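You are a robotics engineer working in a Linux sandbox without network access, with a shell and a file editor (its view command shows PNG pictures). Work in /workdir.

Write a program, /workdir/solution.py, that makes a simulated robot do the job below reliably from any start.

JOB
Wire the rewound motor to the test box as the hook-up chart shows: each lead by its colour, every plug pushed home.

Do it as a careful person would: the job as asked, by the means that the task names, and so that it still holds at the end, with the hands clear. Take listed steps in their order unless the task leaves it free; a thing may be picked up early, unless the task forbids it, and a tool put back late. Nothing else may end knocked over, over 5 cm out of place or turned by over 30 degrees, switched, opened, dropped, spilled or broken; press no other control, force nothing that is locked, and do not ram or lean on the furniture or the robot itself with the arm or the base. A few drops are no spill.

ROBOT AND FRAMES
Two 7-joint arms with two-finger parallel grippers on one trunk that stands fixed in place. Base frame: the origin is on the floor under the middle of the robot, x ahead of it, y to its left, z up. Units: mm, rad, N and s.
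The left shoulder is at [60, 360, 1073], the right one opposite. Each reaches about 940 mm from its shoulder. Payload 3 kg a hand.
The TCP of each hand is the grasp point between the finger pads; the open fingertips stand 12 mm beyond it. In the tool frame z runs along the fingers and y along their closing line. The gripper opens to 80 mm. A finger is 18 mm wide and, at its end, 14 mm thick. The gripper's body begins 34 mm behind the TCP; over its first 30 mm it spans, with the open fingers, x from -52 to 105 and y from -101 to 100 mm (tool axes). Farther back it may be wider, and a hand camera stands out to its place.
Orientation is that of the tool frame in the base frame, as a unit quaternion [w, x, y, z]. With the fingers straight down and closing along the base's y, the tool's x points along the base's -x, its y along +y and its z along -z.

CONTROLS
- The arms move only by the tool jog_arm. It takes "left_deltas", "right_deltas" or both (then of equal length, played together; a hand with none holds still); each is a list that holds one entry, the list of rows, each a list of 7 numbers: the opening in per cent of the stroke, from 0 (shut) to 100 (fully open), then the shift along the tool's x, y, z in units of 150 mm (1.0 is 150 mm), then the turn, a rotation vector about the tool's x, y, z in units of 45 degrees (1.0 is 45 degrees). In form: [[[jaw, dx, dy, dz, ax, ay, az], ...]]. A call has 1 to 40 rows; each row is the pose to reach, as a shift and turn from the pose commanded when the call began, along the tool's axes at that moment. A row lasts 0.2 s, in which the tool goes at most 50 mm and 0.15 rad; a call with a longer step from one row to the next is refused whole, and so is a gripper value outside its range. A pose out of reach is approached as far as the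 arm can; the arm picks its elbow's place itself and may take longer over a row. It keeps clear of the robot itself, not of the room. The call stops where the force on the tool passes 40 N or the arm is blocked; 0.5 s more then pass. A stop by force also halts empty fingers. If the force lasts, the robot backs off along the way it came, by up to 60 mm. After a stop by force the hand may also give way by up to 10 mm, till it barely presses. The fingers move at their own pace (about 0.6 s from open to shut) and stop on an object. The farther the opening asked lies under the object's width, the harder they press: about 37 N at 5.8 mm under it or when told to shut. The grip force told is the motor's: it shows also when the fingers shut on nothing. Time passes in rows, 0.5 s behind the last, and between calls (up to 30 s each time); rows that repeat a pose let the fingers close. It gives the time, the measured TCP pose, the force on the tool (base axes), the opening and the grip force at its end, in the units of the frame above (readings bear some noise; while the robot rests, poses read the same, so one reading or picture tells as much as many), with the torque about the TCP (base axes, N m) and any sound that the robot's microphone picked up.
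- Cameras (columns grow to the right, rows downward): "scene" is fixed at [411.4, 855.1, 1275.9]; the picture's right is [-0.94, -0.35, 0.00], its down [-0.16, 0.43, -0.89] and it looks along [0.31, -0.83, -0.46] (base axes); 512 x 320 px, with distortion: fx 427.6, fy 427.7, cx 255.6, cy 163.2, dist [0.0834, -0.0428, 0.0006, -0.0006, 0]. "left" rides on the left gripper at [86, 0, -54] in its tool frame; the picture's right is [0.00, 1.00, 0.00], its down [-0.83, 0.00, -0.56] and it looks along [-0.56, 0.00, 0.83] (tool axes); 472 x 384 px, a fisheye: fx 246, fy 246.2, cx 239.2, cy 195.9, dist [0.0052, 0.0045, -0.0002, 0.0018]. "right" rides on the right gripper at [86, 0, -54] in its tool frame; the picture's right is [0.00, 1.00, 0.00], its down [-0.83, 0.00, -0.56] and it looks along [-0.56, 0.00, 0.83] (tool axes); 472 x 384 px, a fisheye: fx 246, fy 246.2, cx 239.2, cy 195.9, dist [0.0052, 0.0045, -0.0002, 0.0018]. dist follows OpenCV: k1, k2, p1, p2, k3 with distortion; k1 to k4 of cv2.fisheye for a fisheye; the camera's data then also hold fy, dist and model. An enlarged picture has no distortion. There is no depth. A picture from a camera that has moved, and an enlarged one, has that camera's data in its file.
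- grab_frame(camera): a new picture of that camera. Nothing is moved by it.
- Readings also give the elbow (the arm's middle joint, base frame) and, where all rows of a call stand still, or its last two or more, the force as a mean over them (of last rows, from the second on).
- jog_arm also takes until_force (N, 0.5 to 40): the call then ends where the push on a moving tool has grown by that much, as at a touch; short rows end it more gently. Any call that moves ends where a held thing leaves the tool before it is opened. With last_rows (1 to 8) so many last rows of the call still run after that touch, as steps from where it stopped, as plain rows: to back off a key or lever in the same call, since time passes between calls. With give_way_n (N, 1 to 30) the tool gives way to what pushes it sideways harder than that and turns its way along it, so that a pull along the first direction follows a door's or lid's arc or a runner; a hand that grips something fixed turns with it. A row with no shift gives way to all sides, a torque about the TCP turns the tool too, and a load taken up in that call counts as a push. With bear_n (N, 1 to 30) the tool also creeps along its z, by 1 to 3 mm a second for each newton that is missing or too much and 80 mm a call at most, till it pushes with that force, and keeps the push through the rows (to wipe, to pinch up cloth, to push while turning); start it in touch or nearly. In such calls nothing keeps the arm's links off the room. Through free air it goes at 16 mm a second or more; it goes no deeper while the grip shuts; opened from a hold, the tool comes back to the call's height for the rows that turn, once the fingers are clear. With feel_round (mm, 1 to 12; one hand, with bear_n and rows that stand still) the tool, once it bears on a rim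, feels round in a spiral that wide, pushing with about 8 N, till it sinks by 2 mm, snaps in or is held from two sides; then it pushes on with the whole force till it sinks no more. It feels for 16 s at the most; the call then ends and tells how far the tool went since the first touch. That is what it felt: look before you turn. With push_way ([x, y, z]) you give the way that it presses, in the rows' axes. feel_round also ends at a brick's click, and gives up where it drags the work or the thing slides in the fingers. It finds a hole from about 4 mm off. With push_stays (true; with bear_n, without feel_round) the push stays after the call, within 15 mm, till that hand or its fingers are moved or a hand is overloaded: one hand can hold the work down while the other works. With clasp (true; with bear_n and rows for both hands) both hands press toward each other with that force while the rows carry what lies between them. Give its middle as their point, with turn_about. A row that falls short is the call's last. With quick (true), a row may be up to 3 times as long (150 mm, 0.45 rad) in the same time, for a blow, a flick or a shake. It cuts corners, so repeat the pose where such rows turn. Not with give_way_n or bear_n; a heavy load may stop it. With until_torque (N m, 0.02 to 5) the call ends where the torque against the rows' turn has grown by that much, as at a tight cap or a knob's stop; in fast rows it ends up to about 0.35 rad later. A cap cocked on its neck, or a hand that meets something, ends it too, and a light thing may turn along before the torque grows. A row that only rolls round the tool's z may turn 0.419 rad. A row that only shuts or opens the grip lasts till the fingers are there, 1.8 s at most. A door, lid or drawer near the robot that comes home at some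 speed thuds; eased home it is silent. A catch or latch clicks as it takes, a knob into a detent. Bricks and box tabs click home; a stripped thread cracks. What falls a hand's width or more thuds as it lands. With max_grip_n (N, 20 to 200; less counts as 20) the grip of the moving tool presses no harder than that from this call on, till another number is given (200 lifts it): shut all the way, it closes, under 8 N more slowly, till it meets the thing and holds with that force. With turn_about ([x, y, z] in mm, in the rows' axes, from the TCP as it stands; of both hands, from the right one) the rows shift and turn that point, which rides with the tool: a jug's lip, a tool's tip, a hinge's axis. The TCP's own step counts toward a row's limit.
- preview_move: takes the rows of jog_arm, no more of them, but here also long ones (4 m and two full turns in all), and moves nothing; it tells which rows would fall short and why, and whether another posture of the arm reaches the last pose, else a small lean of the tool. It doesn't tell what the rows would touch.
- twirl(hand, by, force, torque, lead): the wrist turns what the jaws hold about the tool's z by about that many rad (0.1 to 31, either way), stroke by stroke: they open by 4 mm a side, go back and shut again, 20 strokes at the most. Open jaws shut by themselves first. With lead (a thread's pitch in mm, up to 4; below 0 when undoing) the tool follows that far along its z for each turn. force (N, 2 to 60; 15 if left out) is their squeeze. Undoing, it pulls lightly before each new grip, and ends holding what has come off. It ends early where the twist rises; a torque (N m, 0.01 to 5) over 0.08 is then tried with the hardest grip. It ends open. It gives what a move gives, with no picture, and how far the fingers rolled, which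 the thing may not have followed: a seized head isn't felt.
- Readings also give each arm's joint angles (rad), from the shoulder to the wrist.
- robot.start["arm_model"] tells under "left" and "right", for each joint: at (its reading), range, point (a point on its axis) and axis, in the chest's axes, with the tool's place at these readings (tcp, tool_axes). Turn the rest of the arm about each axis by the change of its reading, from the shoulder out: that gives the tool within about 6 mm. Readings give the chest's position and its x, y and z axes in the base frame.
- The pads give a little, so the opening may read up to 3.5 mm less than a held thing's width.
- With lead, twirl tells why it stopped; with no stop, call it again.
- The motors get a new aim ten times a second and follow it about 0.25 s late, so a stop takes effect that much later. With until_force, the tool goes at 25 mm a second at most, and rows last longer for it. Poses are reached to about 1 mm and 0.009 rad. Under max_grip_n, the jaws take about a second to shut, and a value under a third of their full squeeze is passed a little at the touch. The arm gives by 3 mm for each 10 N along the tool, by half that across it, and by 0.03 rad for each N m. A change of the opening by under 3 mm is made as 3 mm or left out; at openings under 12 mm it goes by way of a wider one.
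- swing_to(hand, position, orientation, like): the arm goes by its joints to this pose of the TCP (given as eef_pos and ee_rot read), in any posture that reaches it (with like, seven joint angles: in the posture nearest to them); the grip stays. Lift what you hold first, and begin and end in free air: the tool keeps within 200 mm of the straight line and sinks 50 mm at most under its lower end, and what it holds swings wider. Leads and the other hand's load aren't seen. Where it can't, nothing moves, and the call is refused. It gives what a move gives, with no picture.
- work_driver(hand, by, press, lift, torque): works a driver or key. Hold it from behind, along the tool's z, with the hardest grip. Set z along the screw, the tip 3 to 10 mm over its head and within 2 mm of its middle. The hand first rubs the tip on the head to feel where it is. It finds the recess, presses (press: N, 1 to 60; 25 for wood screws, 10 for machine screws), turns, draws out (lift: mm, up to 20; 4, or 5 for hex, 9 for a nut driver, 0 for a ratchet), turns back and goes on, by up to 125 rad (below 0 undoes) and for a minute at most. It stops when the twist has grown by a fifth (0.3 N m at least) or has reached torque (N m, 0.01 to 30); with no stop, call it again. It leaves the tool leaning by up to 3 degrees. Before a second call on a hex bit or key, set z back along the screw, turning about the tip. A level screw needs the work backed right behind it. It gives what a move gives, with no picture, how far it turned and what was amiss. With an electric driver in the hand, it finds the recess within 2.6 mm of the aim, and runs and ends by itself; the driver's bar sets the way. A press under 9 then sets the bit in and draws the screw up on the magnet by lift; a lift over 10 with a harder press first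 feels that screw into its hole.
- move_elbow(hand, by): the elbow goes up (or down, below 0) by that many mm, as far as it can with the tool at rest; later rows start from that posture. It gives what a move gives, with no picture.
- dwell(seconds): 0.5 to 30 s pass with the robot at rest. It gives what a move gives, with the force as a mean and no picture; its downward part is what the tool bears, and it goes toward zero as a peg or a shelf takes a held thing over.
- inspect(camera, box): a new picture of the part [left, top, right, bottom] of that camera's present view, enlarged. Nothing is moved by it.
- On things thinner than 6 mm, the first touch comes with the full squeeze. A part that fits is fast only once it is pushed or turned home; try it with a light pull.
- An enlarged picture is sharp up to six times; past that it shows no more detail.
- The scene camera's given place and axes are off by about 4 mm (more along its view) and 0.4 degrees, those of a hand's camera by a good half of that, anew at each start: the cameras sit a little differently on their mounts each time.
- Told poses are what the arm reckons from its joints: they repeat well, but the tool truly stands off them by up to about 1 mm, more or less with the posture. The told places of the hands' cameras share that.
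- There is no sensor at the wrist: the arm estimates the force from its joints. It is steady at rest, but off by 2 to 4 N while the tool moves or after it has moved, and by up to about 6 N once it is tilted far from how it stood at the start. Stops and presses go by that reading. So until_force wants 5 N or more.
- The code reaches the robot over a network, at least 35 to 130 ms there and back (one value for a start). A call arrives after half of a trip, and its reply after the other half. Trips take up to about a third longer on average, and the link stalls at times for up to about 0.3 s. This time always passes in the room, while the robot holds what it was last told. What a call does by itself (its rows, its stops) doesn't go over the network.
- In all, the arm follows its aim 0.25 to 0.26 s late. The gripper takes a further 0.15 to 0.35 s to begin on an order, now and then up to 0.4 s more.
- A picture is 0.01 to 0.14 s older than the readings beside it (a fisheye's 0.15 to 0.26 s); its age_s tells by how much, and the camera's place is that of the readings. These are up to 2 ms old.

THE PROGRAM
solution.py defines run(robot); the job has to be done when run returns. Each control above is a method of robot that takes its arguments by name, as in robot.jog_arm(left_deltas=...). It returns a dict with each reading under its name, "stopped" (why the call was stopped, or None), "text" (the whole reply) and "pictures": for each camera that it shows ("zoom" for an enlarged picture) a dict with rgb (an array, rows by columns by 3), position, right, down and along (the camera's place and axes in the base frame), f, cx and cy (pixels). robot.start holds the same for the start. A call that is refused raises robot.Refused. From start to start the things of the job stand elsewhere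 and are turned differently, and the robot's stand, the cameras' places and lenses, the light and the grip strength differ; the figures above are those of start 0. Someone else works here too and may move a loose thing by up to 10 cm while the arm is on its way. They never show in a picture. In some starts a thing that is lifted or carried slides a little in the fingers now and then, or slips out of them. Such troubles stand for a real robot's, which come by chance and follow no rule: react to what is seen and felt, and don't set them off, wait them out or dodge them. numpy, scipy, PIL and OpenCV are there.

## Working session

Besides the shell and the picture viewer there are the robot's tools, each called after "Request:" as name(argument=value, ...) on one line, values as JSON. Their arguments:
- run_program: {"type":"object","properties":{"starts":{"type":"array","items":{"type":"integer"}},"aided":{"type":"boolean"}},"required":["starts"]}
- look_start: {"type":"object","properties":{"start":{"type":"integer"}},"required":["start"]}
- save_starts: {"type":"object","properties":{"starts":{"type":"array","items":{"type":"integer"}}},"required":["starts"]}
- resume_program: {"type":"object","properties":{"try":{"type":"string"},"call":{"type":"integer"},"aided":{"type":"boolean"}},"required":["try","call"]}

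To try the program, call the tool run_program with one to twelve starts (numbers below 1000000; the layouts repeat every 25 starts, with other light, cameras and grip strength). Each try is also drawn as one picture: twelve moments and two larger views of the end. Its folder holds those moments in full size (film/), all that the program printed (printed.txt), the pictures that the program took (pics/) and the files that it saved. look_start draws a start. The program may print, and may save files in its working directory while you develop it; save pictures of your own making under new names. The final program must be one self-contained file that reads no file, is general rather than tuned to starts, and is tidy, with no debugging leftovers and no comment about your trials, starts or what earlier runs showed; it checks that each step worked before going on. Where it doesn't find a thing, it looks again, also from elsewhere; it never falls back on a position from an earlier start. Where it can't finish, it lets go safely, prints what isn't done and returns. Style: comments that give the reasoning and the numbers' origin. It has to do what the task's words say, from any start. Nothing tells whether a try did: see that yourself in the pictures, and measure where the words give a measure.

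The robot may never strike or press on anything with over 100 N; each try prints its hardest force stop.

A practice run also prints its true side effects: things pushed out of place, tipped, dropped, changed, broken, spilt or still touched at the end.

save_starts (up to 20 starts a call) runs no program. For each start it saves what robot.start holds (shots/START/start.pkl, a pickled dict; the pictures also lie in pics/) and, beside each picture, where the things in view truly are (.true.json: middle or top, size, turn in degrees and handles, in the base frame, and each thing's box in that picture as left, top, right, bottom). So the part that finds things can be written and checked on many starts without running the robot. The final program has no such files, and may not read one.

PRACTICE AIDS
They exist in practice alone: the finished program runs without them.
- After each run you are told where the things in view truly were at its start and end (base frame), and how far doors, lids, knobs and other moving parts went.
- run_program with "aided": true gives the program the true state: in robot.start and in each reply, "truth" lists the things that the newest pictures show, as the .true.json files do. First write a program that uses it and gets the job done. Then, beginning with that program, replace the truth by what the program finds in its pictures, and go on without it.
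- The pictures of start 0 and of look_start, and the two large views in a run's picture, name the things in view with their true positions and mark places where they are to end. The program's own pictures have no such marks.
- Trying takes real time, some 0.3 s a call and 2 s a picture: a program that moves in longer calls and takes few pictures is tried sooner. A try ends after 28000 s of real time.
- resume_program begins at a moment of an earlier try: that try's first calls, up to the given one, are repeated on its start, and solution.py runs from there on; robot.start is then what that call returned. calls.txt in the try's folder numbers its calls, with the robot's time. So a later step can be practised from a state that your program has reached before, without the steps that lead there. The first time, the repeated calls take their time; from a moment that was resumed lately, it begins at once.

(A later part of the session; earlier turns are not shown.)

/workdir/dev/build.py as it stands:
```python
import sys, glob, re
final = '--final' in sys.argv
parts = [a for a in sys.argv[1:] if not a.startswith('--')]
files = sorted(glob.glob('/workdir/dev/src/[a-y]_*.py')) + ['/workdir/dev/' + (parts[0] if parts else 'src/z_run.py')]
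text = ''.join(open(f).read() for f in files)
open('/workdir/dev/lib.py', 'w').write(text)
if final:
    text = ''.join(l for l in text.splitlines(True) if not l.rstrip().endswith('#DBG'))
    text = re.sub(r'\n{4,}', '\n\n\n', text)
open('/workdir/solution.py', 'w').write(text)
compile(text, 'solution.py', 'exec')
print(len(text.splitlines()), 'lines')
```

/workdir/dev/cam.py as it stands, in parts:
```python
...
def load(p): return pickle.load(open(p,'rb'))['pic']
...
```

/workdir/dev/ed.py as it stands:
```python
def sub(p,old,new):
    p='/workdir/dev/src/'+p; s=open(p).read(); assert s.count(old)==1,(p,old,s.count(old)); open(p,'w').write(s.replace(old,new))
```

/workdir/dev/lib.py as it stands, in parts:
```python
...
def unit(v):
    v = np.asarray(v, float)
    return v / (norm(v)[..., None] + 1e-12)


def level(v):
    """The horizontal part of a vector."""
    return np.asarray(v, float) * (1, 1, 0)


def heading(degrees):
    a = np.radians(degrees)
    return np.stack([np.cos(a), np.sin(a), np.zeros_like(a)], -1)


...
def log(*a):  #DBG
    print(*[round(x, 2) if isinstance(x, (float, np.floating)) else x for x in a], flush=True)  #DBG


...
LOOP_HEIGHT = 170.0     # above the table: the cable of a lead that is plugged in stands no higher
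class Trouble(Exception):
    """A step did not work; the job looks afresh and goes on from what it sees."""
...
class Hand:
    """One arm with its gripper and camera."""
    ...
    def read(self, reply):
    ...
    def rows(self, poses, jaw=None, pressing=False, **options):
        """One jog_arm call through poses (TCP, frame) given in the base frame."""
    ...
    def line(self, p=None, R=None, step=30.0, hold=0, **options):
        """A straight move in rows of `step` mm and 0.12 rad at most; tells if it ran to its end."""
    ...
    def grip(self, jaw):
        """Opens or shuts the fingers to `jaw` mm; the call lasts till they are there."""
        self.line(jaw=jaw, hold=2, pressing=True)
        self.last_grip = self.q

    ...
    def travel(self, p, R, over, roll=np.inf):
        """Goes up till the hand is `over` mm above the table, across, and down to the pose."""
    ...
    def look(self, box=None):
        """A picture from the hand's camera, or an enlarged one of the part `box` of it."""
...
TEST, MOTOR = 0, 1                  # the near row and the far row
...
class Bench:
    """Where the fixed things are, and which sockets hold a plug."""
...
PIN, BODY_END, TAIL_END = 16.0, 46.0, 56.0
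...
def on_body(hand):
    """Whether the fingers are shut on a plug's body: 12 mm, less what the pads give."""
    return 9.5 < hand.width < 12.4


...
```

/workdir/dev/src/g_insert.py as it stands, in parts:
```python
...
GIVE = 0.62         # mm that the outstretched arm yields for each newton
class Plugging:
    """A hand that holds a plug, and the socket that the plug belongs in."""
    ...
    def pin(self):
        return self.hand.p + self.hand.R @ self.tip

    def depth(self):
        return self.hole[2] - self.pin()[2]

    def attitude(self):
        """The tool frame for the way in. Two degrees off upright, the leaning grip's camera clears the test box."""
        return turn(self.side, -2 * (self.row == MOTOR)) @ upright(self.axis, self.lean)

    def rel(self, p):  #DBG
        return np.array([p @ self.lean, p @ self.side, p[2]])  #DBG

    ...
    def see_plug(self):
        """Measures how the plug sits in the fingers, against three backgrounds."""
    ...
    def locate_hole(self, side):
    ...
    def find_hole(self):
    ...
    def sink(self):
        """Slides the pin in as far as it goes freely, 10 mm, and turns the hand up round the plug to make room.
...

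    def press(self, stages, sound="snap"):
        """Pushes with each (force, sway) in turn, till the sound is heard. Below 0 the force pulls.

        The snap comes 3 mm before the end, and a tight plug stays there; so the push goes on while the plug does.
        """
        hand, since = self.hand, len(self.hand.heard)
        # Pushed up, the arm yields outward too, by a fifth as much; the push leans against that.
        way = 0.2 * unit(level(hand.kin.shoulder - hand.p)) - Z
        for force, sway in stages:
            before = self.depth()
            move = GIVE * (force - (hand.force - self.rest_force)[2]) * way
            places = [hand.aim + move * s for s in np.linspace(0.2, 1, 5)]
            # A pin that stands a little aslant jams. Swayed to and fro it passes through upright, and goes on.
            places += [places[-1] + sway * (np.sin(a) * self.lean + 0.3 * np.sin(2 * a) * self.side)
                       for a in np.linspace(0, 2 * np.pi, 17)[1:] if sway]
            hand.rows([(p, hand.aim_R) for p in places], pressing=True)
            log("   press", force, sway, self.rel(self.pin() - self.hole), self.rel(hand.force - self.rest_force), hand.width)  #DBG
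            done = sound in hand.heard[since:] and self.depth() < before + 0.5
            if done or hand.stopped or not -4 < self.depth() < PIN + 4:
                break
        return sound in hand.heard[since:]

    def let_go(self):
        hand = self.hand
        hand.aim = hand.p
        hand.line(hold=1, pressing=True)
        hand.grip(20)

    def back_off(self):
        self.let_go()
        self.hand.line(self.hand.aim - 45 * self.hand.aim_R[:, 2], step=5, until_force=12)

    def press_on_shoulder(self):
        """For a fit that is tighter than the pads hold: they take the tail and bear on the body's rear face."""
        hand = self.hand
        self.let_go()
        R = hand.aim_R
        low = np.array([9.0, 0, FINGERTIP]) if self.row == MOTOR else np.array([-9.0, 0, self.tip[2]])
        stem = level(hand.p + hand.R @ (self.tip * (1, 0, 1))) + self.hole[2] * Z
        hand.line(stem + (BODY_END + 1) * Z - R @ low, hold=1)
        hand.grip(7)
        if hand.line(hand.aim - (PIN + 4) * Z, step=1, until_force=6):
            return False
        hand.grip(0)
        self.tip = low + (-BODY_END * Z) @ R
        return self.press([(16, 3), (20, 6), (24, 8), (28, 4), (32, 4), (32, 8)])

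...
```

```bash
cd /workdir/dev; python3 - <<'E'
from ed import sub
s=open('src/g_insert.py').read()
old=s[s.index('    def press(self'):s.index('    def let_go')]
sub('g_insert.py',old,'''    def press(self, stages, sound="snap"):
        """Pushes with each (force, sway) in turn; below 0 the force pulls.

        Gives how far the plug went in the two pushes up to the sound, or None if it was not heard.
        The snap comes 3 mm before the end, so the pushes go on while the plug does.
        """
        hand, since = self.hand, len(self.hand.heard)
        # Pushed up, the arm yields outward too, by a fifth as much; the push leans against that.
        way = 0.2 * unit(level(hand.kin.shoulder - hand.p)) - Z
        depths, leap = [self.depth()] * 2, None
        for force, sway in stages:
            move = GIVE * (force - (hand.force - self.rest_force)[2]) * way
            places = [hand.aim + move * s for s in np.linspace(0.2, 1, 5)]
            # A pin that stands a little aslant jams. Swayed to and fro it passes through upright, and goes on.
            places += [places[-1] + sway * (np.sin(a) * self.lean + 0.3 * np.sin(2 * a) * self.side)
                       for a in np.linspace(0, 2 * np.pi, 17)[1:] if sway]
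            hand.rows([(p, hand.aim_R) for p in places], pressing=True)
            log("   press", force, sway, self.rel(self.pin() - self.hole), self.rel(hand.force - self.rest_force), hand.width)  #DBG
            depths.append(self.depth())
            if leap is None and sound in hand.heard[since:]:
                leap = depths[-1] - depths[-3]
            if (leap is not None and depths[-1] < depths[-2] + 0.5) or hand.stopped or not -4 < depths[-1] < PIN + 5:
                break
        return leap

    def pull(self):
        """Pulls the plug out of its catch; tells if it came."""
        hand, heard = self.hand, self.hand.heard
        popped = self.press([(-12, 0), (-17, 1), (-21, 2), (-25, 3), (-28, 4)], "pop") is not None
        hand.heard = heard          # that pop was meant
        return on_body(hand) and (popped or self.depth() < 2)

    def sweep(self):
        """Pushes a cable off the socket: the pin spirals outward, just over the box, as far as the next plugs allow."""
        R = self.attitude()
        middle = self.hole + 2 * Z - R @ self.tip
        self.hand.line(middle, R, step=4)
        self.hand.rows([(middle + min(a / 30, 11) * heading(a), R) for a in range(0, 720, 30)])
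        self.hand.line(middle + 14 * Z)

''')
s=open('src/g_insert.py').read()
old=s[s.index('        return self.press([(16, 3)'):]
sub('g_insert.py',old,'''        return self.press([(16, 2), (20, 4), (24, 4), (27, 3), (30, 3)]) is not None

    def push_home(self, fussy):
        hand = self.hand
        self.sink()
        leap = self.press([(14, 0), (18, 0), (20, 1), (22, 2), (24, 3), (26, 4), (26, 5), (27, 3), (27, 4)])
        log("   DATA", hand.side, self.row, "sized", self.rel(self.pin() - self.sized), "touch", self.rel(self.pin() - self.hole))  #DBG
        self.last_pose = hand.p + (self.depth() - PIN) * Z, hand.aim_R, self.tip, self.axis
        if leap is None:        # if the hand went down the whole way all the same, the pads have slid along the plug
            return self.depth() > PIN and self.press_on_shoulder()
        # A free plug leaps its last 4 mm. One that creeps through the snap has a cable under its rim, and comes out again.
        return not (leap < 3 and fussy and self.pull())

    def run(self):
        hand = self.hand
        for side, fussy in ((1, True), (-1, True), (1, False)):
            self.see_plug()
            self.locate_hole(side)
            found = self.find_hole()
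            if found and self.push_home(fussy):
                self.bench.plugged[self.row, self.col] = True
                return self.back_off()
            hand.line(level(hand.p) + (hand.p[2] + self.depth() + 16) * Z, step=2.5, pressing=True)
            if found:
                self.sweep()
        raise Trouble("the plug did not go home")

    def undo(self):
        """Takes the seated plug as it was last held, and pulls it out."""
        hand = self.hand
        p, R, self.tip, self.axis = self.last_pose
        hand.jaw = 20
        hand.travel(p - 45 * R[:, 2], R, LOOP_HEIGHT)
        hand.line(p + 2 * R[:, 2], step=4, until_force=10)
        self.rest_force = hand.force
        hand.grip(0)
        self.tip = (self.hole - PIN * Z - hand.p) @ hand.R
        if not (on_body(hand) and self.pull()):
            self.back_off()
            raise Trouble("the plug would not come out again")
        self.bench.plugged[self.row, self.col] = False
''')
E
cat > e9.py <<'E'


def run(robot):
    h = Hand(robot, "right"); h.jaw = 0
    o = pickle.load(open('/workdir/runs/032_start36/v026.pkl', 'rb'))['bench'] if False else None
    h.bench = Bench(np.array(ORIGIN), YAW); h.bench.plugged[1, 2] = True
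    pl = Plugging(h, MOTOR, 3, unit(level(-h.R[:, 2])), np.array([20.56, 0, 36.68]), unit(np.array([0.69, 0, 0.72])))
    pl.run()
    h.look((150, 60, 330, 240))
E
python3 - <<'E'
import pickle,numpy as np
b=pickle.load(open('/workdir/runs/032_start36/v026.pkl','rb'))['bench']
s=open('/workdir/dev/e9.py').read().replace('ORIGIN',str(b[0].tolist())).replace('YAW',str(float(np.degrees(np.arctan2(b[1][1,0],b[1][0,0])))))
open('/workdir/dev/e9.py','w').write(s)
E
python3 build.py e9.py
```

```text
1518 lines
```

Request:
resume_program(try="032_start36", call=126)

```text
start 36: the program ran to its end; ended at 401 s after 87 calls; force stops 1, the hardest at 40 N; side effects: test yellow lead is still touched; picture: runs/035_start36/film.png
truly, at the start (base frame, mm): red test lead middle [658.0, 232.0, 723.0]; red plug middle [616.0, 132.0, 726.0], turned -8.0 degrees; red plug middle [658.0, 131.0, 726.0], turned 145.0 degrees; blue test lead middle [608.0, -467.0, 723.0]; blue plug middle [616.0, -362.0, 726.0], turned 152.0 degrees; blue plug middle [658.0, -375.0, 726.0], turned 96.0 degrees; yellow test lead middle [735.0, 208.0, 722.0]; yellow plug middle [709.0, 106.0, 726.0], turned 4.0 degrees; yellow plug middle [753.0, 104.0, 726.0], turned 168.0 degrees; black test lead middle [731.0, -425.0, 723.0]; black plug middle [719.0, -321.0, 726.0], turned 164.0 degrees; black plug middle [763.0, -325.0, 726.0], turned 3.0 degrees; green test lead middle [752.0, 281.0, 724.0]; green plug middle [741.0, 174.0, 726.0], turned 2.0 degrees; green plug middle [790.0, 183.0, 726.0], turned 10.0 degrees; white test lead middle [875.0, -412.0, 723.0]
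truly, at the end (base frame, mm): red test lead middle [649.0, 234.0, 722.0]; red plug middle [616.0, 131.0, 726.0], turned -7.0 degrees; red plug middle [657.0, 132.0, 726.0], turned 13.0 degrees; blue test lead middle [608.0, -467.0, 723.0]; blue plug middle [616.0, -362.0, 726.0], turned 152.0 degrees; blue plug middle [658.0, -375.0, 726.0], turned 96.0 degrees; yellow test lead middle [794.0, -149.0, 776.0]; yellow plug middle [812.0, -120.0, 774.0], turned -62.0 degrees; yellow plug middle [709.0, -278.0, 729.0], turned -62.0 degrees; black test lead middle [835.0, -178.0, 768.0]; black plug middle [812.0, -80.0, 772.0], turned 27.0 degrees; black plug middle [744.0, -302.0, 726.0], turned 129.0 degrees; green test lead middle [720.0, 286.0, 724.0]; green plug middle [637.0, 197.0, 727.0], turned -26.0 degrees; green plug middle [788.0, 182.0, 726.0], turned 24.0 degrees; white test lead middle [875.0, -412.0, 723.0]
the commanded pose now lies on the row's line, as far along as the tool got [0.6 1.  2.3]
   picture 10 right t 306.3
   held [ 0.62 -0.26  0.04  0.    0.01  0.  ] q 4.66 tip [12.94 -2.11 28.93]
   hole touch [-1.23  0.01 -0.5 ] tip moved [ 0.07  0.26 -0.62] tilt [ 0.03 -0.   -1.  ] reach 36.2
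   poke 0 0 [ 0.15 -0.12 -4.35] [-0.9  -1.38  3.9 ]
   steepen 0
   press 14 0 [-0.08 -0.03 -9.82] [-0.68  1.4   8.1 ] 11.5
   press 18 0 [ -0.12   0.05 -11.39] [-0.92 -0.21 14.  ] 11.5
   press 20 1 [  0.13   0.14 -13.16] [-1.85  1.39 17.2 ] 11.5
   press 22 2 [  0.16   0.11 -13.55] [ 1.33  0.17 20.5 ] 11.5
   press 24 3 [  0.12  -0.01 -14.42] [-0.84  0.93 24.6 ] 11.5
    heard: snap
   press 26 4 [  0.1    0.06 -14.83] [-0.9   1.37 22.  ] 11.5
   DATA right 1 sized [ -1.13   0.07 -15.32] touch [  0.1    0.06 -14.83]
   press -12 0 [  0.28   0.09 -13.74] [-3.66 -2.   -3.2 ] 11.5
    heard: pop
   press -17 1 [-1.86 -0.59 -1.63] [-0.11  1.2   1.  ] 11.5
   picture 11 right t 349.9
   picture 12 right t 351.4
   picture 13 right t 353.2
   held [-0.62  0.45 -1.45  0.42 -0.24  0.  ] q 5.15 tip [11.71 -1.85 28.94]
   picture 14 right t 355.8
   socket [ 1.94 -2.01  5.67] clear 0.64
   stopped right [ 806.7 -127.4  794.9] stopped in row 11 (right hand): the force on the tool changed by as much as was asked; the commanded pose now lies on the row's line, as far along as the tool got [-1.2  1.1  2.3]
   picture 15 right t 359.4
   held [ 0.31 -0.59 -0.01  0.06  0.07  0.  ] q 5.1 tip [11.9  -2.4  29.18]
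   hole touch [-2.38  0.01 -1.05] tip moved [ 0.05  0.55 -0.31] tilt [ 0.04 -0.   -1.  ] reach 35.9
   poke 0 0 [-0.63  0.38 -3.66] [-2.01  0.91  4.4 ]
   steepen 0
   press 14 0 [-0.74  0.77 -8.24] [ 0.79  0.15 10.7 ] 11.5
   press 18 0 [-0.43  0.47 -8.81] [ 0.96  0.94 15.3 ] 11.5
   press 20 1 [ -0.3    0.56 -10.69] [ 1.23 -0.11 17.8 ] 11.5
   press 22 2 [ -0.12   0.57 -11.37] [ 2.55 -0.57 21.  ] 11.5
   press 24 3 [  0.36   0.33 -12.99] [ 2.31  2.37 19.5 ] 11.5
   press 26 4 [  0.45   0.69 -14.27] [ 1.01  2.29 24.4 ] 11.5
    heard: snap
   press 26 5 [  0.43   0.34 -15.47] [ 1.45  1.72 23.3 ] 11.5
   press 27 3 [  0.59   0.39 -15.56] [ 4.8   1.93 27.4 ] 11.5
   DATA right 1 sized [ -1.79   0.4  -16.61] touch [  0.59   0.39 -15.56]
   stopped right [ 805.6 -122.8  778.6] stopped in row 3 (right hand): the force on the tool changed by as much as was asked; the commanded pose now lies on the row's line, as far along as the tool got [0.5 2.4 3. ]
   picture 16 right t 400.8
```

```bash
cd /workdir/dev && wc -l src/*.py && cat src/g_insert.py
```

```text
  203 src/a_geo.py
  222 src/b_arm.py
  139 src/c_bench.py
  150 src/d_plugs.py
   85 src/e_fine.py
   58 src/f_grips.py
  242 src/g_insert.py
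  410 src/h_job.py
   19 src/z_run.py
 1528 total


# ---------------------------------------------------------------- from the fingers into a socket

# Where to try (along the view, across it). A pin finds its hole from 0.8 mm off, and the
# pictures leave more doubt along the view.
POKES = [(0, 0), (-1.15, 0), (1.15, 0), (-0.6, 1), (0.6, -1), (-0.6, -1), (0.6, 1), (-2.3, 0), (2.3, 0)]
GIVE = 0.62         # mm that the outstretched arm yields for each newton


class Plugging:
    """A hand that holds a plug, and the socket that the plug belongs in."""

    def __init__(self, hand, row, col, lean, tip, axis):
        self.hand, self.bench = hand, hand.bench
        self.row, self.col, self.socket = row, col, hand.bench.socket(row, col)
        self.lean, self.side = lean, np.cross(Z, lean)
        self.tip, self.axis = tip, axis         # of the plug, in the tool frame
        self.hole, self.rest_force = self.socket, hand.force
        self.last_pose = None

    def pin(self):
        return self.hand.p + self.hand.R @ self.tip

    def depth(self):
        return self.hole[2] - self.pin()[2]

    def attitude(self):
        """The tool frame for the way in. Two degrees off upright, the leaning grip's camera clears the test box."""
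        return turn(self.side, -2 * (self.row == MOTOR)) @ upright(self.axis, self.lean)

    def rel(self, p):  #DBG
        return np.array([p @ self.lean, p @ self.side, p[2]])  #DBG

    def free_height(self, start, end, R):
        """The lowest height, from that of `end` up, at which the pin can go level from `start` to `end`."""
        way = end + np.linspace(0, 1, 12)[:, None] * level(start - end)
        for rise in (0, 8, 16, 30, 45, 60):
            if all(fits(self.bench, at - R @ self.tip, R, 12, 3) and self.bench.clearance(at) > 6 for at in way + rise * Z):
                break
        return end[2] + rise

    def glide(self, target, R, hold=0):
        """Takes the pin's tip level to a place, over whatever stands between."""
        hand = self.hand
        start = hand.aim + hand.aim_R @ self.tip
        z = self.free_height(start, target, R)
        for at in (level(start) + max(z, start[2]) * Z, level(target) + z * Z, target):
            p = at - R @ self.tip
            if norm(p - hand.aim) > 0.1 and not hand.line(p, R, hold=hold * (norm(at - target) < 0.1)):
                raise Trouble("the hand was stopped on its way to the socket")

    def glimpse(self):
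        if not on_body(self.hand):
            raise Trouble("the plug has slipped in the fingers")
        return self.hand.look(box_round(np.array([self.tip + 8 * self.axis, self.tip - 60 * self.axis]), 12))

    def see_plug(self):
        """Measures how the plug sits in the fingers, against three backgrounds."""
        start, R = self.pin(), self.attitude()
        views = [self.glimpse()]
        for back, way in ((7, 1), (14, -1)):
            self.glide(start + back * self.lean + 5 * way * self.side, turn(Z, 5 * way) @ R)
            views.append(self.glimpse())
        # The camera's mount leaves the distance in doubt. Under a square grip, the cable's pull tilts the plug.
        self.tip, self.axis = measure_held(views, self.tip, self.axis, (3.5, 1.2, 2.5, 1.5 if self.row == MOTOR else 2.8, 1.0))

    def see_hole(self, R):
        """The socket as the camera that sees the plug sees it, so that the camera's own errors cancel; and its eye."""
        # Under a square grip the plug itself hides the hole from lower down.
        over = self.socket + (14 if self.row == MOTOR else 28) * Z
        looks = []
        for aside, up in ((0, 0), (14, 6), (-14, 6), (0, 24)):      # a cable may hang in the way
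            self.glide(over + aside * self.side + up * Z, R, hold=2)
            view = self.hand.zoom(self.socket, 39)
            looks.append((*measure_socket(view, self.socket), view.eye))
            log("   socket", self.rel(looks[-1][0] - self.socket), "clear", looks[-1][1])  #DBG
            if looks[-1][1] > 0.5:
                break
        hole, clear, eye = max(looks, key=lambda look: look[1])
        if clear < 0.36:
            raise Trouble("something covers the socket")
        return hole, eye

    def locate_hole(self, side):
        hand, R = self.hand, self.attitude()
        hole, eye = self.see_hole(R)
        self.rest_force = hand.force
        # The picture gives the direction to the hole well, but not its distance. The pin, set
        # on the collar beside the hole, gives the height at which that direction meets the box.
        beside = level(hole + 4.5 * side * self.side) - R @ self.tip
        hand.line(beside + (hole[2] + 8) * Z)
        if hand.line(beside + (hole[2] - 20) * Z, step=1, until_force=6):
            raise Trouble("the pin did not meet the box")
        before = self.pin()  #DBG
        # The touch may have pushed the plug back between the pads.
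        self.tip, self.axis = measure_held([self.glimpse()], self.tip, self.axis, (2.0, 0.4, 0.5, 0.6, 0.5))
        ray = hole - eye
        self.hole = hole + ray * (self.pin()[2] - hole[2]) / ray[2]
        self.sized = hole  #DBG
        log("   hole touch", self.rel(self.hole - hole), "tip moved", self.rel(self.pin() - before), "tilt", self.rel(R @ self.axis), "reach", hand.p[2] - self.socket[2])  #DBG
        hand.line(level(hand.aim) + (hand.p[2] + 4) * Z, R)

    def find_hole(self):
        hand, R = self.hand, self.attitude()
        top = 0
        for deep, side in POKES:
            spot = self.hole + deep * self.lean + side * self.side - R @ self.tip
            hand.rows([(level(hand.aim) + (spot[2] + 4) * Z, R)] + [(spot + h * Z, R) for h in (4, 3, 2, 1, 0, -1, -2.5, -4, -5.5)], pressing=True)
            if hand.stopped:
                break
            # Each miss may shift the plug a little in the pads, so a hit is told from the miss before.
            if self.depth() > top + 2.0:
                log("   poke", deep, side, self.rel(self.pin() - self.hole), self.rel(hand.force - self.rest_force))  #DBG
                return True
            top = np.clip(self.depth(), 0, top + 0.4)
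            log("    miss", self.rel(self.pin() - self.hole), self.rel(hand.force - self.rest_force))  #DBG
        return False

    def sink(self):
        """Slides the pin in as far as it goes freely, 10 mm, and turns the hand up round the plug to make room.

        In the leaning grip the camera would meet the test box; in the square one the palm, if the plug has slid back.
        """
        hand = self.hand
        if self.row == MOTOR:
            angle = max(np.degrees(np.arccos(-hand.aim_R[2, 2])) - STEEP_ANGLE, 0)
        else:
            angle = 12 * (hand.p[2] + self.depth() - PIN - self.socket[2] < 21)
        log("   steepen", angle)  #DBG
        pivot = (self.tip - 36 * self.axis) * (1, 0, 1)       # the middle of the pads' hold
        pads = hand.p + hand.R @ pivot
        stem = self.pin() - pads
        steps = [(turn(self.side, -part * angle), down) for part, down in ((0.05, 1.5), (0.1, 3), (0.2, 4.5), (0.45, 4.5), (0.7, 4.5), (1, 4.5))]
        hand.rows([(pads + T @ (hand.aim - pads) - down * Z, T @ hand.aim_R) for T, down in steps], pressing=True)
        # The hole has kept the plug upright.
        self.tip, self.axis = pivot + stem @ hand.R, unit(-Z @ hand.R * (1, 0, 1))

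    def press(self, stages, sound="snap"):
        """Pushes with each (force, sway) in turn; below 0 the force pulls.

        Gives how far the plug went in the two pushes up to the sound, or None if it was not heard.
        The snap comes 3 mm before the end, so the pushes go on while the plug does.
        """
        hand, since = self.hand, len(self.hand.heard)
        # Pushed up, the arm yields outward too, by a fifth as much; the push leans against that.
        way = 0.2 * unit(level(hand.kin.shoulder - hand.p)) - Z
        depths, leap = [self.depth()] * 2, None
        for force, sway in stages:
            move = GIVE * (force - (hand.force - self.rest_force)[2]) * way
            places = [hand.aim + move * s for s in np.linspace(0.2, 1, 5)]
            # A pin that stands a little aslant jams. Swayed to and fro it passes through upright, and goes on.
            places += [places[-1] + sway * (np.sin(a) * self.lean + 0.3 * np.sin(2 * a) * self.side)
                       for a in np.linspace(0, 2 * np.pi, 17)[1:] if sway]
            hand.rows([(p, hand.aim_R) for p in places], pressing=True)
            log("   press", force, sway, self.rel(self.pin() - self.hole), self.rel(hand.force - self.rest_force), hand.width)  #DBG
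            depths.append(self.depth())
            if leap is None and sound in hand.heard[since:]:
                leap = depths[-1] - depths[-3]
            if (leap is not None and depths[-1] < depths[-2] + 0.5) or hand.stopped or not -4 < depths[-1] < PIN + 5:
                break
        return leap

    def pull(self):
        """Pulls the plug out of its catch; tells if it came."""
        hand, heard = self.hand, self.hand.heard
        popped = self.press([(-12, 0), (-17, 1), (-21, 2), (-25, 3), (-28, 4)], "pop") is not None
        hand.heard = heard          # that pop was meant
        return on_body(hand) and (popped or self.depth() < 2)

    def sweep(self):
        """Pushes a cable off the socket: the pin spirals outward, just over the box, as far as the next plugs allow."""
        R = self.attitude()
        middle = self.hole + 2 * Z - R @ self.tip
        self.hand.line(middle, R, step=4)
        self.hand.rows([(middle + min(a / 30, 11) * heading(a), R) for a in range(0, 720, 30)])
        self.hand.line(middle + 14 * Z)

    def let_go(self):
        hand = self.hand
        hand.aim = hand.p
        hand.line(hold=1, pressing=True)
        hand.grip(20)

    def back_off(self):
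        self.let_go()
        self.hand.line(self.hand.aim - 45 * self.hand.aim_R[:, 2], step=5, until_force=12)

    def press_on_shoulder(self):
        """For a fit that is tighter than the pads hold: they take the tail and bear on the body's rear face."""
        hand = self.hand
        self.let_go()
        R = hand.aim_R
        low = np.array([9.0, 0, FINGERTIP]) if self.row == MOTOR else np.array([-9.0, 0, self.tip[2]])
        stem = level(hand.p + hand.R @ (self.tip * (1, 0, 1))) + self.hole[2] * Z
        hand.line(stem + (BODY_END + 1) * Z - R @ low, hold=1)
        hand.grip(7)
        if hand.line(hand.aim - (PIN + 4) * Z, step=1, until_force=6):
            return False
        hand.grip(0)
        self.tip = low + (-BODY_END * Z) @ R
        return self.press([(16, 2), (20, 4), (24, 4), (27, 3), (30, 3)]) is not None

    def push_home(self, fussy):
        hand = self.hand
        self.sink()
        leap = self.press([(14, 0), (18, 0), (20, 1), (22, 2), (24, 3), (26, 4), (26, 5), (27, 3), (27, 4)])
        log("   DATA", hand.side, self.row, "sized", self.rel(self.pin() - self.sized), "touch", self.rel(self.pin() - self.hole))  #DBG
        self.last_pose = hand.p + (self.depth() - PIN) * Z, hand.aim_R, self.tip, self.axis
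        if leap is None:        # if the hand went down the whole way all the same, the pads have slid along the plug
            return self.depth() > PIN and self.press_on_shoulder()
        # A free plug leaps its last 4 mm. One that creeps through the snap has a cable under its rim, and comes out again.
        return not (leap < 3 and fussy and self.pull())

    def run(self):
        hand = self.hand
        for side, fussy in ((1, True), (-1, True), (1, False)):
            self.see_plug()
            self.locate_hole(side)
            found = self.find_hole()
            if found and self.push_home(fussy):
                self.bench.plugged[self.row, self.col] = True
                return self.back_off()
            hand.line(level(hand.p) + (hand.p[2] + self.depth() + 16) * Z, step=2.5, pressing=True)
            if found:
                self.sweep()
        raise Trouble("the plug did not go home")

    def undo(self):
        """Takes the seated plug as it was last held, and pulls it out."""
        hand = self.hand
        p, R, self.tip, self.axis = self.last_pose
        hand.jaw = 20
        hand.travel(p - 45 * R[:, 2], R, LOOP_HEIGHT)
        hand.line(p + 2 * R[:, 2], step=4, until_force=10)
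        self.rest_force = hand.force
        hand.grip(0)
        self.tip = (self.hole - PIN * Z - hand.p) @ hand.R
        if not (on_body(hand) and self.pull()):
            self.back_off()
            raise Trouble("the plug would not come out again")
        self.bench.plugged[self.row, self.col] = False
```

```bash
cd /workdir/dev && cat src/h_job.py
```

```text
# ---------------------------------------------------------------- the job

# The hook-up chart, and the labels of the sockets from the robot's left to its right.
CHART = {"red": ("1", "LOW"), "blue": ("2", "MID"), "yellow": ("3", "HIGH"),
         "black": ("N", "COM"), "green": ("C1", "RUN"), "white": ("C2", "AUX")}
LABELS = (("1", "2", "3", "N", "C1", "C2"), ("RUN", "LOW", "COM", "HIGH", "AUX", "MID"))

SCAN_BOX = (104, 0, 374, 270)       # the part of a hand's picture that its fingers leave free
HANG = 305.0                        # from the TCP that holds one plug to the tip of the other, as it hangs
SHEDDING = 470.0                    # lifted this high, a lead lets go of one that it was hooked into
LANDING = 350.0                     # from the motor's socket to where the hanging plug is to touch down
# How far from that socket it comes to lie, and the best way there (degrees from straight ahead), for the
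# middle sockets and those farther out. Beyond the box's end the cable arches wider; the last two ways part.
RESTING = ((228.0, 110.0), (168.0, 114.0), (150.0, 96.0))


def column(colour, row):
    return LABELS[row].index(CHART[colour][row])


class Job:
    def __init__(self, robot):
        self.hands = self.left, self.right = Hand(robot, "left"), Hand(robot, "right")
        self.failures = Trouble, robot.Refused
        self.bench = None
        self.last_seen = {}         # by colour: where a loose plug lay
        self.pluggings = {}         # by colour and row: how the plug was put in
        self.misses = []            # picks that failed: the plug's place and the tool's frame
        self.lanes = []             # the ways in which leads were trailed: colour and direction
        self.taken = None           # the hand that took something last, and its pose then

    # ------------------------------------------------------------ looking round

    def survey(self):
        left, right = self.hands
        left.line((600, 330, 1010), DOWN, step=45)
        for x, y in ((660, -70), (700, -150), (620, 20)):
            right.line((x, y, 1020), DOWN, step=45, hold=1, jaw=80)
            view = right.look()
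            origin, yaw, fit = find_sockets(view, 760)
            if fit > 0.7:
                break
        else:
            raise Trouble("the two socket boxes are not in sight")
        # The picture gives the height to 4 mm only; a touch beside the test box's sockets tells it exactly.
        right.line(origin - 22 * X + 45 * Z, jaw=0)
        right.line(right.aim - 28 * Z)
        touched = not right.line(right.aim - 20 * Z, step=2, until_force=6)
        top = right.p[2] - 13.6
        log("touch", top, "seen", origin)  #DBG
        right.line(right.aim + 60 * Z)
        if not touched or abs(top - origin[2]) > 9:
            raise Trouble("the test box is not where it seemed to be")
        self.bench = left.bench = right.bench = view.bench = Bench(level(origin) + top * Z, yaw)
        self.park(right)
        left.line(self.bench.origin + (60, 200, 260), hold=1, step=45, jaw=80)
        self.bench.find_chart([view, left.look()])
        for side in (1, -1):
            views = self.scan(self.bench.origin + (70, side * 260, -BOX_HEIGHT))
            for colour in set(CHART) - set(self.last_seen):
                plugs = [plug for plug in find_plugs(self.bench, views, colour) if plug.score > 0.72]
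                log("survey", colour, plugs)  #DBG
                if plugs:
                    self.last_seen[colour] = np.mean([plug.middle for plug in plugs[:2]], 0)

    def park(self, hand):
        hand.travel(np.array([480, hand.sign * 480, self.bench.table + 280]), DOWN, 200)

    def make_room(self, hand):
        other = self.left if hand is self.right else self.right
        if other.sign * other.p[1] < 400 or other.p[2] < self.bench.table + 200:
            self.park(other)

    def nearest_first(self, point):
        return sorted(self.hands, key=lambda hand: -hand.sign * self.bench.local(point)[1])

    def scan(self, spot):
        """Two pictures of the table round a spot, taken 90 mm apart; aslant, which is across the way that most plugs lie."""
        for tilt in (15, 0, -20):       # the more the fingers point outward, the farther the camera sees
            R = turn(Y, tilt) @ DOWN
            eye = level(spot) + (self.bench.table + 320) * Z - 320 * np.tan(np.radians(23 - tilt)) * X
            for hand in self.nearest_first(spot):
                first, second = (eye - R @ CAMERA + way * (X + hand.sign * Y) for way in (32, -32))
                if hand.posture(second, R, spare=30) is not None and hand.posture(first, R, spare=20) is not None:
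                    self.make_room(hand)
                    hand.travel(first, R, 200)
                    hand.line(jaw=80, hold=2)
                    views = [hand.look(SCAN_BOX)]
                    hand.line(second, hold=1)
                    views.append(hand.look(SCAN_BOX))
                    self.bench.note_leads(views)
                    return views
        return []

    def search(self, colour, find, sure):
        """Looks for a colour where it was last seen, then all over the table, till a find scores `sure`.

        Gives the pictures with the clearest find, and all that was found in them.
        """
        bench = self.bench
        spots = [bench.origin + (x, y, -BOX_HEIGHT) for x, y in ((60, 260), (60, -260), (30, 0), (180, 30), (60, 520), (60, -520))]
        if colour in self.last_seen:
            spots = [self.last_seen[colour]] + sorted(spots, key=lambda spot: norm(spot - self.last_seen[colour]))
        best, result = 0, ([], [])
        for spot in spots:
            if best < sure and self.within_reach_of_cable(colour, spot):
                views = self.scan(spot)
                found = [plug for plug in find(bench, views, colour) if self.within_reach_of_cable(colour, plug.middle)] if views else []
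                log("search", colour, spot, found)  #DBG
                if found and found[0].score > best:
                    best, result = found[0].score, (views, found)
                    self.last_seen[colour] = found[0].middle
        return result

    def within_reach_of_cable(self, colour, point):
        return all(norm(point - self.bench.socket(row, column(colour, row))) < 340 for row in (TEST, MOTOR) if self.seated(colour, row))

    def seated(self, colour, row):
        return self.bench.plugged[row, column(colour, row)]

    # ------------------------------------------------------------ planning

    def reaches(self, hand, plug, grip):
        """The posture in which the hand takes a plug so, if there is one and the way down to it is free."""
        p, R = grip.pose(plug, self.bench.floor(plug.middle))
        if all(fits(self.bench, p + rise * Z, R, grip.opening + 6, 4) for rise in (0, 25, 50)):
            if hand.posture(p + 90 * Z, R, roll=grip.roll) is not None:
                return hand.posture(p, R, roll=grip.roll)

    def choose_grip(self, hands, plugs, grips, views, clutter):
        """The plainest way to take one of the plugs: hand, plug and grip.

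        Leads may cover the share `clutter` of the strip that a finger sweeps; a cable covers a fifth, a plug half.
        """
        def cost(plug, grip):
            p, R = grip.pose(plug, self.bench.floor(plug.middle))
            points = p + np.array([(x, side * y, FINGERTIP - 3) for x in (-8, -4, 0, 4, 8) for side in (-1, 1)
                                   for y in np.linspace(4, grip.opening / 2 + 15, 12)]) @ R.T
            off = norm(np.cross(points - plug.middle, plug.axis))
            # What covers a place in only one picture is a cable in the air.
            seen = [np.min([view.sample(view.likeness(colour), points) for view in views], 0) * (colour != plug.colour or off > 12)
                    for colour in CHART]
            covered = 2 * np.max(seen, 0)[off > 7].mean()
            # After a miss, another plug is preferred; else another turn of the hand, or a narrower opening.
            tried = sum(grip.opening / 20 + (norm(rotvec(R.T @ R_then)) < 0.1)
                        for at, R_then in self.misses if norm(at - plug.middle) < 12)
            doubt = 5 * (1 - plug.score) + 4 * abs(plug.axis[2])
            return grip.cost + 6 * covered + 1 - abs(R[2, 2]) + doubt + tried if covered < clutter else np.inf

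        best, choice = np.inf, None
        for least, plug, grip in sorted(((cost(p, g), p, g) for p in plugs for g in grips), key=lambda option: option[0]):
            for hand in hands:
                q = self.reaches(hand, plug, grip) if least < best - 0.3 else None
                if q is not None and least + 0.5 * hand.strain(q) < best:
                    best, choice = least + 0.5 * hand.strain(q), (hand, plug, grip)
        return choice

    def plan_lean(self, hand, grip, row, col):
        """Which way the hand leans while it plugs in: toward the robot, and to its shoulder if it must."""
        socket = self.bench.socket(row, col)
        if row == MOTOR and hand.sign * (col - 2.5) > 1:      # it would trail the lead through the others
            return None
        for yaw in ((19, 10, 0, 30, 40) if row == MOTOR else (0, 10, 19)):
            lean = heading(180 - hand.sign * yaw)
            R = upright(grip.axis, lean)
            p = socket + (grip.reach - 6) * Z + 9 * lean
            if fits(self.bench, p, R, 12, 0, (row, col)) and hand.posture(p, R, spare=25) is not None:
                return lean

    def resting_places(self, colour, side, trailed):
        """Places for a lead's second plug while its first is in the motor's socket, with the way there; the best first."""
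        bench, col = self.bench, column(colour, MOTOR)
        distance, liked = RESTING[int(abs(col - 2.5))]
        distance, veer = (distance, 20) if trailed else (max(distance, 200), 0)     # the arching cable turns a trailed plug
        angles = np.arange(80, 131, 4.0)
        foot = level(bench.socket(MOTOR, col)) + (bench.table + BODY_RADIUS) * Z
        ways = heading(side * angles)
        spots, lanes = foot + distance * ways, foot + ways[:, None] * np.arange(distance - 30, LANDING, 15)[:, None]
        room = bench.free_room(lanes, colour)
        worth = np.minimum(room[:, :5].min(1), 45) + 0.4 * np.minimum(room, 35).mean(1) + np.minimum(bench.clearance(spots), 70)
        worth -= 1.2 * np.abs(angles - liked) + sum(40 * (norm(ways - way) < 0.15) for lead, way in self.lanes if lead == colour)
        return [(Plug(colour, spots[k], heading(side * (angles[k] + veer))), ways[k]) for k in np.argsort(-worth)]

    def open_places(self, colour, near):
        """Places in the open for a plug of a lead that is loose at both ends; roomy and near ones first."""
        bench = self.bench
        spots = (bench.origin + grid(-90, 151, -460, 461, BODY_RADIUS - BOX_HEIGHT, 30.0)).reshape(-1, 3)
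        room = np.minimum(bench.free_room(spots, colour), bench.clearance(spots) - 20)
        order = np.argsort(0.05 * norm(spots - near) - np.minimum(room, 65))
        return [Plug(colour, spots[k], heading(yaw)) for k in order[:60] if room[k] > 35 for yaw in (-90.0, 90.0, 0.0)]

    # ------------------------------------------------------------ picking and putting down

    def pick(self, hand, plug, grip, firmly=False):
        """Takes a loose plug. Gives its tip and axis in the tool frame."""
        floor = self.bench.floor(plug.middle)
        p, R = grip.pose(plug, floor)
        log("   pick", hand.side, plug, grip)  #DBG
        self.misses.append((plug.middle, R))
        self.make_room(hand)
        hand.jaw = grip.opening
        hand.travel(p + 50 * Z, R, 200, grip.roll)
        for k in range(3):
            seen = refit_plug(hand.zoom([plug.at(-15), plug.at(75)], 15), plug)
            log("   close", seen)  #DBG
            if seen.score < (0.45 if k else 0.6):
                raise Trouble(f"the {plug.colour} plug is not where it was seen")
            moved, plug = norm(seen.middle - plug.middle), seen
            p, R = grip.pose(plug, floor)
            hand.line(p + 14 * Z, R, step=5, hold=1, until_force=12)
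            if moved < 3 and k > 0:
                break
        # The fingertips go down onto the table. The force is only an estimate, so one stop may be a false one.
        for _ in range(2):
            if hand.line(p - 1.5 * Z, R, step=2, until_force=8) or hand.p[2] < p[2] + 1:
                break
        if hand.p[2] > p[2] + (2.5 if firmly else 6):
            raise Trouble(f"something lies under the fingers beside the {plug.colour} plug")
        hand.grip(0)
        log("   gripped", hand.width, "z", hand.p[2] - p[2], hand.q)  #DBG
        if not (on_body(hand) if plug.probes is PLUG_PROBES else 1 < hand.width < 5):
            hand.grip(grip.opening)
            raise Trouble(f"the fingers did not close on the {plug.colour} lead alone")
        self.misses.pop()
        self.taken = hand, p, R, grip
        axis = unit(plug.axis @ hand.R * (1, 0, 1)) if grip.skew == 0 else grip.axis
        tip = ((plug.at(grip.reach) - hand.p) @ hand.R + grip.reach * axis) * (1, 0, 1)
        log("   prior", tip, axis)  #DBG
        return tip, axis

    def put_down(self, hand, p, R, grip):
        hand.travel(p + 20 * Z, R, 110, grip.roll)
        hand.line(p + 1.5 * Z, step=4, until_force=8)
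        hand.grip(24)

    def recover(self):
        """After a step that failed: what a hand holds goes back to where it lay, or else down where it is."""
        for hand in self.hands:
            if hand.jaw == 0:
                if hand.width > 1 and self.taken and self.taken[0] is hand:
                    try:
                        self.put_down(*self.taken)
                    except self.failures:
                        hand.line(level(hand.aim) + (self.bench.table + 20) * Z, step=5, until_force=8)
                hand.grip(24)

    def trail(self, plugging, colour):
        """Carries the first plug to the motor's box so that the second comes to lie where it can be taken."""
        hand, bench = plugging.hand, self.bench
        places = self.resting_places(colour, hand.sign, trailed=True)
        place, way = next(((place, way) for place, way in places
                           if any(self.reaches(hand, place, grip) is not None for grip in SQUARE.variants(30)[::2])), places[0])
        self.last_seen[colour] = place.middle
        self.lanes.append((colour, way))
        hand.rise(bench.table + SHEDDING)
        # The cable leaves the hand on its far side, and hangs about 55 mm beyond the TCP.
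        landing = level(plugging.socket) + LANDING * way - 55 * X + bench.table * Z
        hand.travel(landing + (HANG + 30) * Z, DOWN, HANG + 17)
        # Let down slowly, the swinging plug first touches at the middle of its swing, and stays there.
        # Then it is tipped over, and dragged the last way, which lines it up. The lower the hand
        # stays, the farther from the boxes the plug is left; so it passes in front of the seated plugs.
        R, before = plugging.attitude(), plugging.socket - 28 * X
        low = plugging.free_height(before + 170 * way, before + 14 * Z, R)
        end = level(before) + low * Z - R @ plugging.tip
        log("   rest", place, "way", np.degrees(np.arctan2(way[1], way[0])), "low", low - bench.origin[2])  #DBG
        for p, R_there, step in ((landing + (HANG - 30) * Z - 20 * way, DOWN, 3), (end + 170 * way, R, 18), (end, R, 15)):
            if not hand.line(p, R_there, step):
                raise Trouble(f"the hand was stopped as it carried the {colour} lead")
        log("   trailed", hand.p - end, hand.q)  #DBG

    def draw_out(self, hand, colour):
        """Lays a lead that hangs from the hand straight on the table, beside the boxes."""
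        lanes = self.bench.origin + grid(-60, 101, 200, 451, -BOX_HEIGHT, 20.0) * (1, hand.sign, 1)
        lane = lanes[np.minimum(self.bench.free_room(lanes, colour), 60).mean(1).argmax()]
        hand.travel(lane[0] + (HANG + 30) * Z, DOWN, HANG + 17)
        hand.line(lane[-4] + 90 * Z, step=12)
        hand.line(lane[-1] + 30 * Z, step=12)
        hand.grip(24)
        self.last_seen[colour] = lane[5]

    # ------------------------------------------------------------ the steps for one lead

    def plug_in(self, hand, plug, grip, row, lean):
        plugging = Plugging(hand, row, column(plug.colour, row), lean, *self.pick(hand, plug, grip, firmly=True))
        self.pluggings[plug.colour, row] = plugging, self.taken
        if row == MOTOR:
            self.trail(plugging, plug.colour)
        else:
            R = plugging.attitude()
            hand.travel(plugging.socket + 70 * Z - 15 * X - R @ plugging.tip, R, 110)
        plugging.run()

    def unplug(self, colour, row):
        """Pulls a plug out, and carries it over the loose one, which would catch on other leads if it were dragged."""
        plugging, taken = self.pluggings[colour, row]
        self.make_room(plugging.hand)
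        plugging.undo()
        self.taken = taken
        plugging.hand.travel(level(self.last_seen[colour]) + (self.bench.table + LOOP_HEIGHT) * Z, DOWN, 130)
        return plugging

    def lay_again(self, colour):
        """The second plug can't be taken: the first comes out again, and the lead is trailed another way."""
        log("   lay again", colour)  #DBG
        plugging = self.unplug(colour, MOTOR)
        self.trail(plugging, colour)
        plugging.run()

    def fetch_by_cable(self, colour):
        """Neither plug can be taken: the lead is lifted by its cable and drawn out."""
        views, stretches = self.search(colour, find_cable, 0.4)
        stretches += [Plug(colour, s.middle, -s.axis, s.score, s.probes) for s in stretches]
        choice = stretches and self.choose_grip(self.hands, stretches, [g for a in (90, 65, 45) for g in Grip(a, BODY_MIDDLE).variants(30)[1::2]], views, 0.5)
        if not choice:
            raise Trouble(f"no part of the {colour} lead is within reach")
        self.pick(*choice)
        self.draw_out(choice[0], colour)

    def advance(self, colour, finish):
        """One step with a lead. Tells if it is done: at both ends, or without `finish` at the motor's with the other at hand."""
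        if self.seated(colour, TEST):
            if not self.seated(colour, MOTOR):      # that end has been pulled out: the lead is begun anew
                self.last_seen[colour] = self.bench.socket(MOTOR, column(colour, MOTOR))
                self.draw_out(self.unplug(colour, TEST).hand, colour)
            return self.seated(colour, TEST)
        row, wanted = (TEST, SQUARE) if self.seated(colour, MOTOR) else (MOTOR, LEANING)
        log("=====", colour, row, finish)  #DBG
        views, plugs = self.search(colour, find_plugs, 0.74)
        leans = {hand: self.plan_lean(hand, wanted, row, column(colour, row)) for hand in self.hands}
        able = [hand for hand in self.hands if leans[hand] is not None]
        if not able:
            raise Trouble(f"no hand gets at the {colour} lead's socket")
        missed = {plug: sum(norm(at - plug.middle) < 12 for at, _ in self.misses) for plug in plugs}
        choice = self.choose_grip(able, [plug for plug in plugs if missed[plug] < 2], wanted.variants(30), views, 0.13)
        if choice:
            if row == TEST and not finish:
                log("   ready", choice[0].side, choice[1:])  #DBG
                return True
            self.plug_in(*choice, row, leans[choice[0]])
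            return row == TEST
        choice = self.choose_grip(self.hands, [plug for plug in plugs if missed[plug] < 3], [g for grip in ANY_GRIPS for g in grip.variants(45)], views, 0.35)
        if not (choice and self.move(*choice, row, wanted, able)):
            self.lay_again(colour) if row == TEST else self.fetch_by_cable(colour)
        return False

    def move(self, hand, plug, grip, row, wanted, able):
        """Lays a plug where one of the `able` hands can take it with the `wanted` grip; tells if there is such a place."""
        straight = Grip(grip.angle, grip.reach)
        if row == TEST:
            places = [place for place, _ in self.resting_places(plug.colour, hand.sign, trailed=False)]
        else:
            places = self.open_places(plug.colour, plug.middle)
        for place in places:
            if any(self.reaches(h, place, wanted) is not None for h in able) and self.reaches(hand, place, straight) is not None:
                log("   move to", place)  #DBG
                self.pick(hand, plug, grip)
                self.last_seen[plug.colour] = place.middle
                self.put_down(hand, *straight.pose(place, self.bench.table), straight)
                return True
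        return False

    # ------------------------------------------------------------ the whole job

    def work_on(self, colour, finish):
        for _ in range(7):
            try:
                if self.advance(colour, finish):
                    return
            except self.failures as trouble:
                print(f"With the {colour} lead, {trouble}; looking again.")
                self.recover()

    def wire(self):
        """From the middle outward, so that the hand never passes a seated plug's cable on its way in.

        A finished lead falls into a loop toward the side that it came from, and would cover the motor's
        outer sockets. So the four outer leads go into the motor's box first, and are finished from the top down.
        """
        leads = sorted(CHART, key=lambda colour: abs(column(colour, MOTOR) - 2.4))
        for group in (leads[:2], leads[2:]):
            for colour in group:
                if not self.seated(colour, MOTOR):
                    self.work_on(colour, finish=False)
            for colour in reversed(group):
                self.work_on(colour, finish=True)

    def check(self):
        """Looks at every socket from two places, since a cable may hide one. Tells if each holds its plug."""
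        bench = self.bench
        views = self.scan(bench.origin + (50, 0, -BOX_HEIGHT))
        bare = np.array([[max(emptiness(view, bench.socket(row, col)) for view in views) for col in range(6)] for row in (TEST, MOTOR)])
        log("check", bare.ravel(), [hand.heard.count("pop") for hand in self.hands])  #DBG
        # A plug pops as it comes out; if none was heard to, only a collar that is plainly bare counts.
        bench.plugged &= bare < (0.68 if any("pop" in hand.heard for hand in self.hands) else 0.92)
        return bench.plugged.all()

    def clear_hands(self):
        """Puts down what is still held, and takes both hands away."""
        for step in (self.recover, lambda: self.park(self.left), lambda: self.park(self.right)):
            try:
                step()
            except self.failures as trouble:
                print(f"As the hands were cleared, {trouble}.")

    def report(self):
        missing = [f"the {colour} lead in socket {CHART[colour][row]}" for colour in CHART for row in (TEST, MOTOR)
                   if not self.seated(colour, row)]
        print("Not done: " + ", ".join(missing) + "." if missing else "All twelve plugs have snapped home.")
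```

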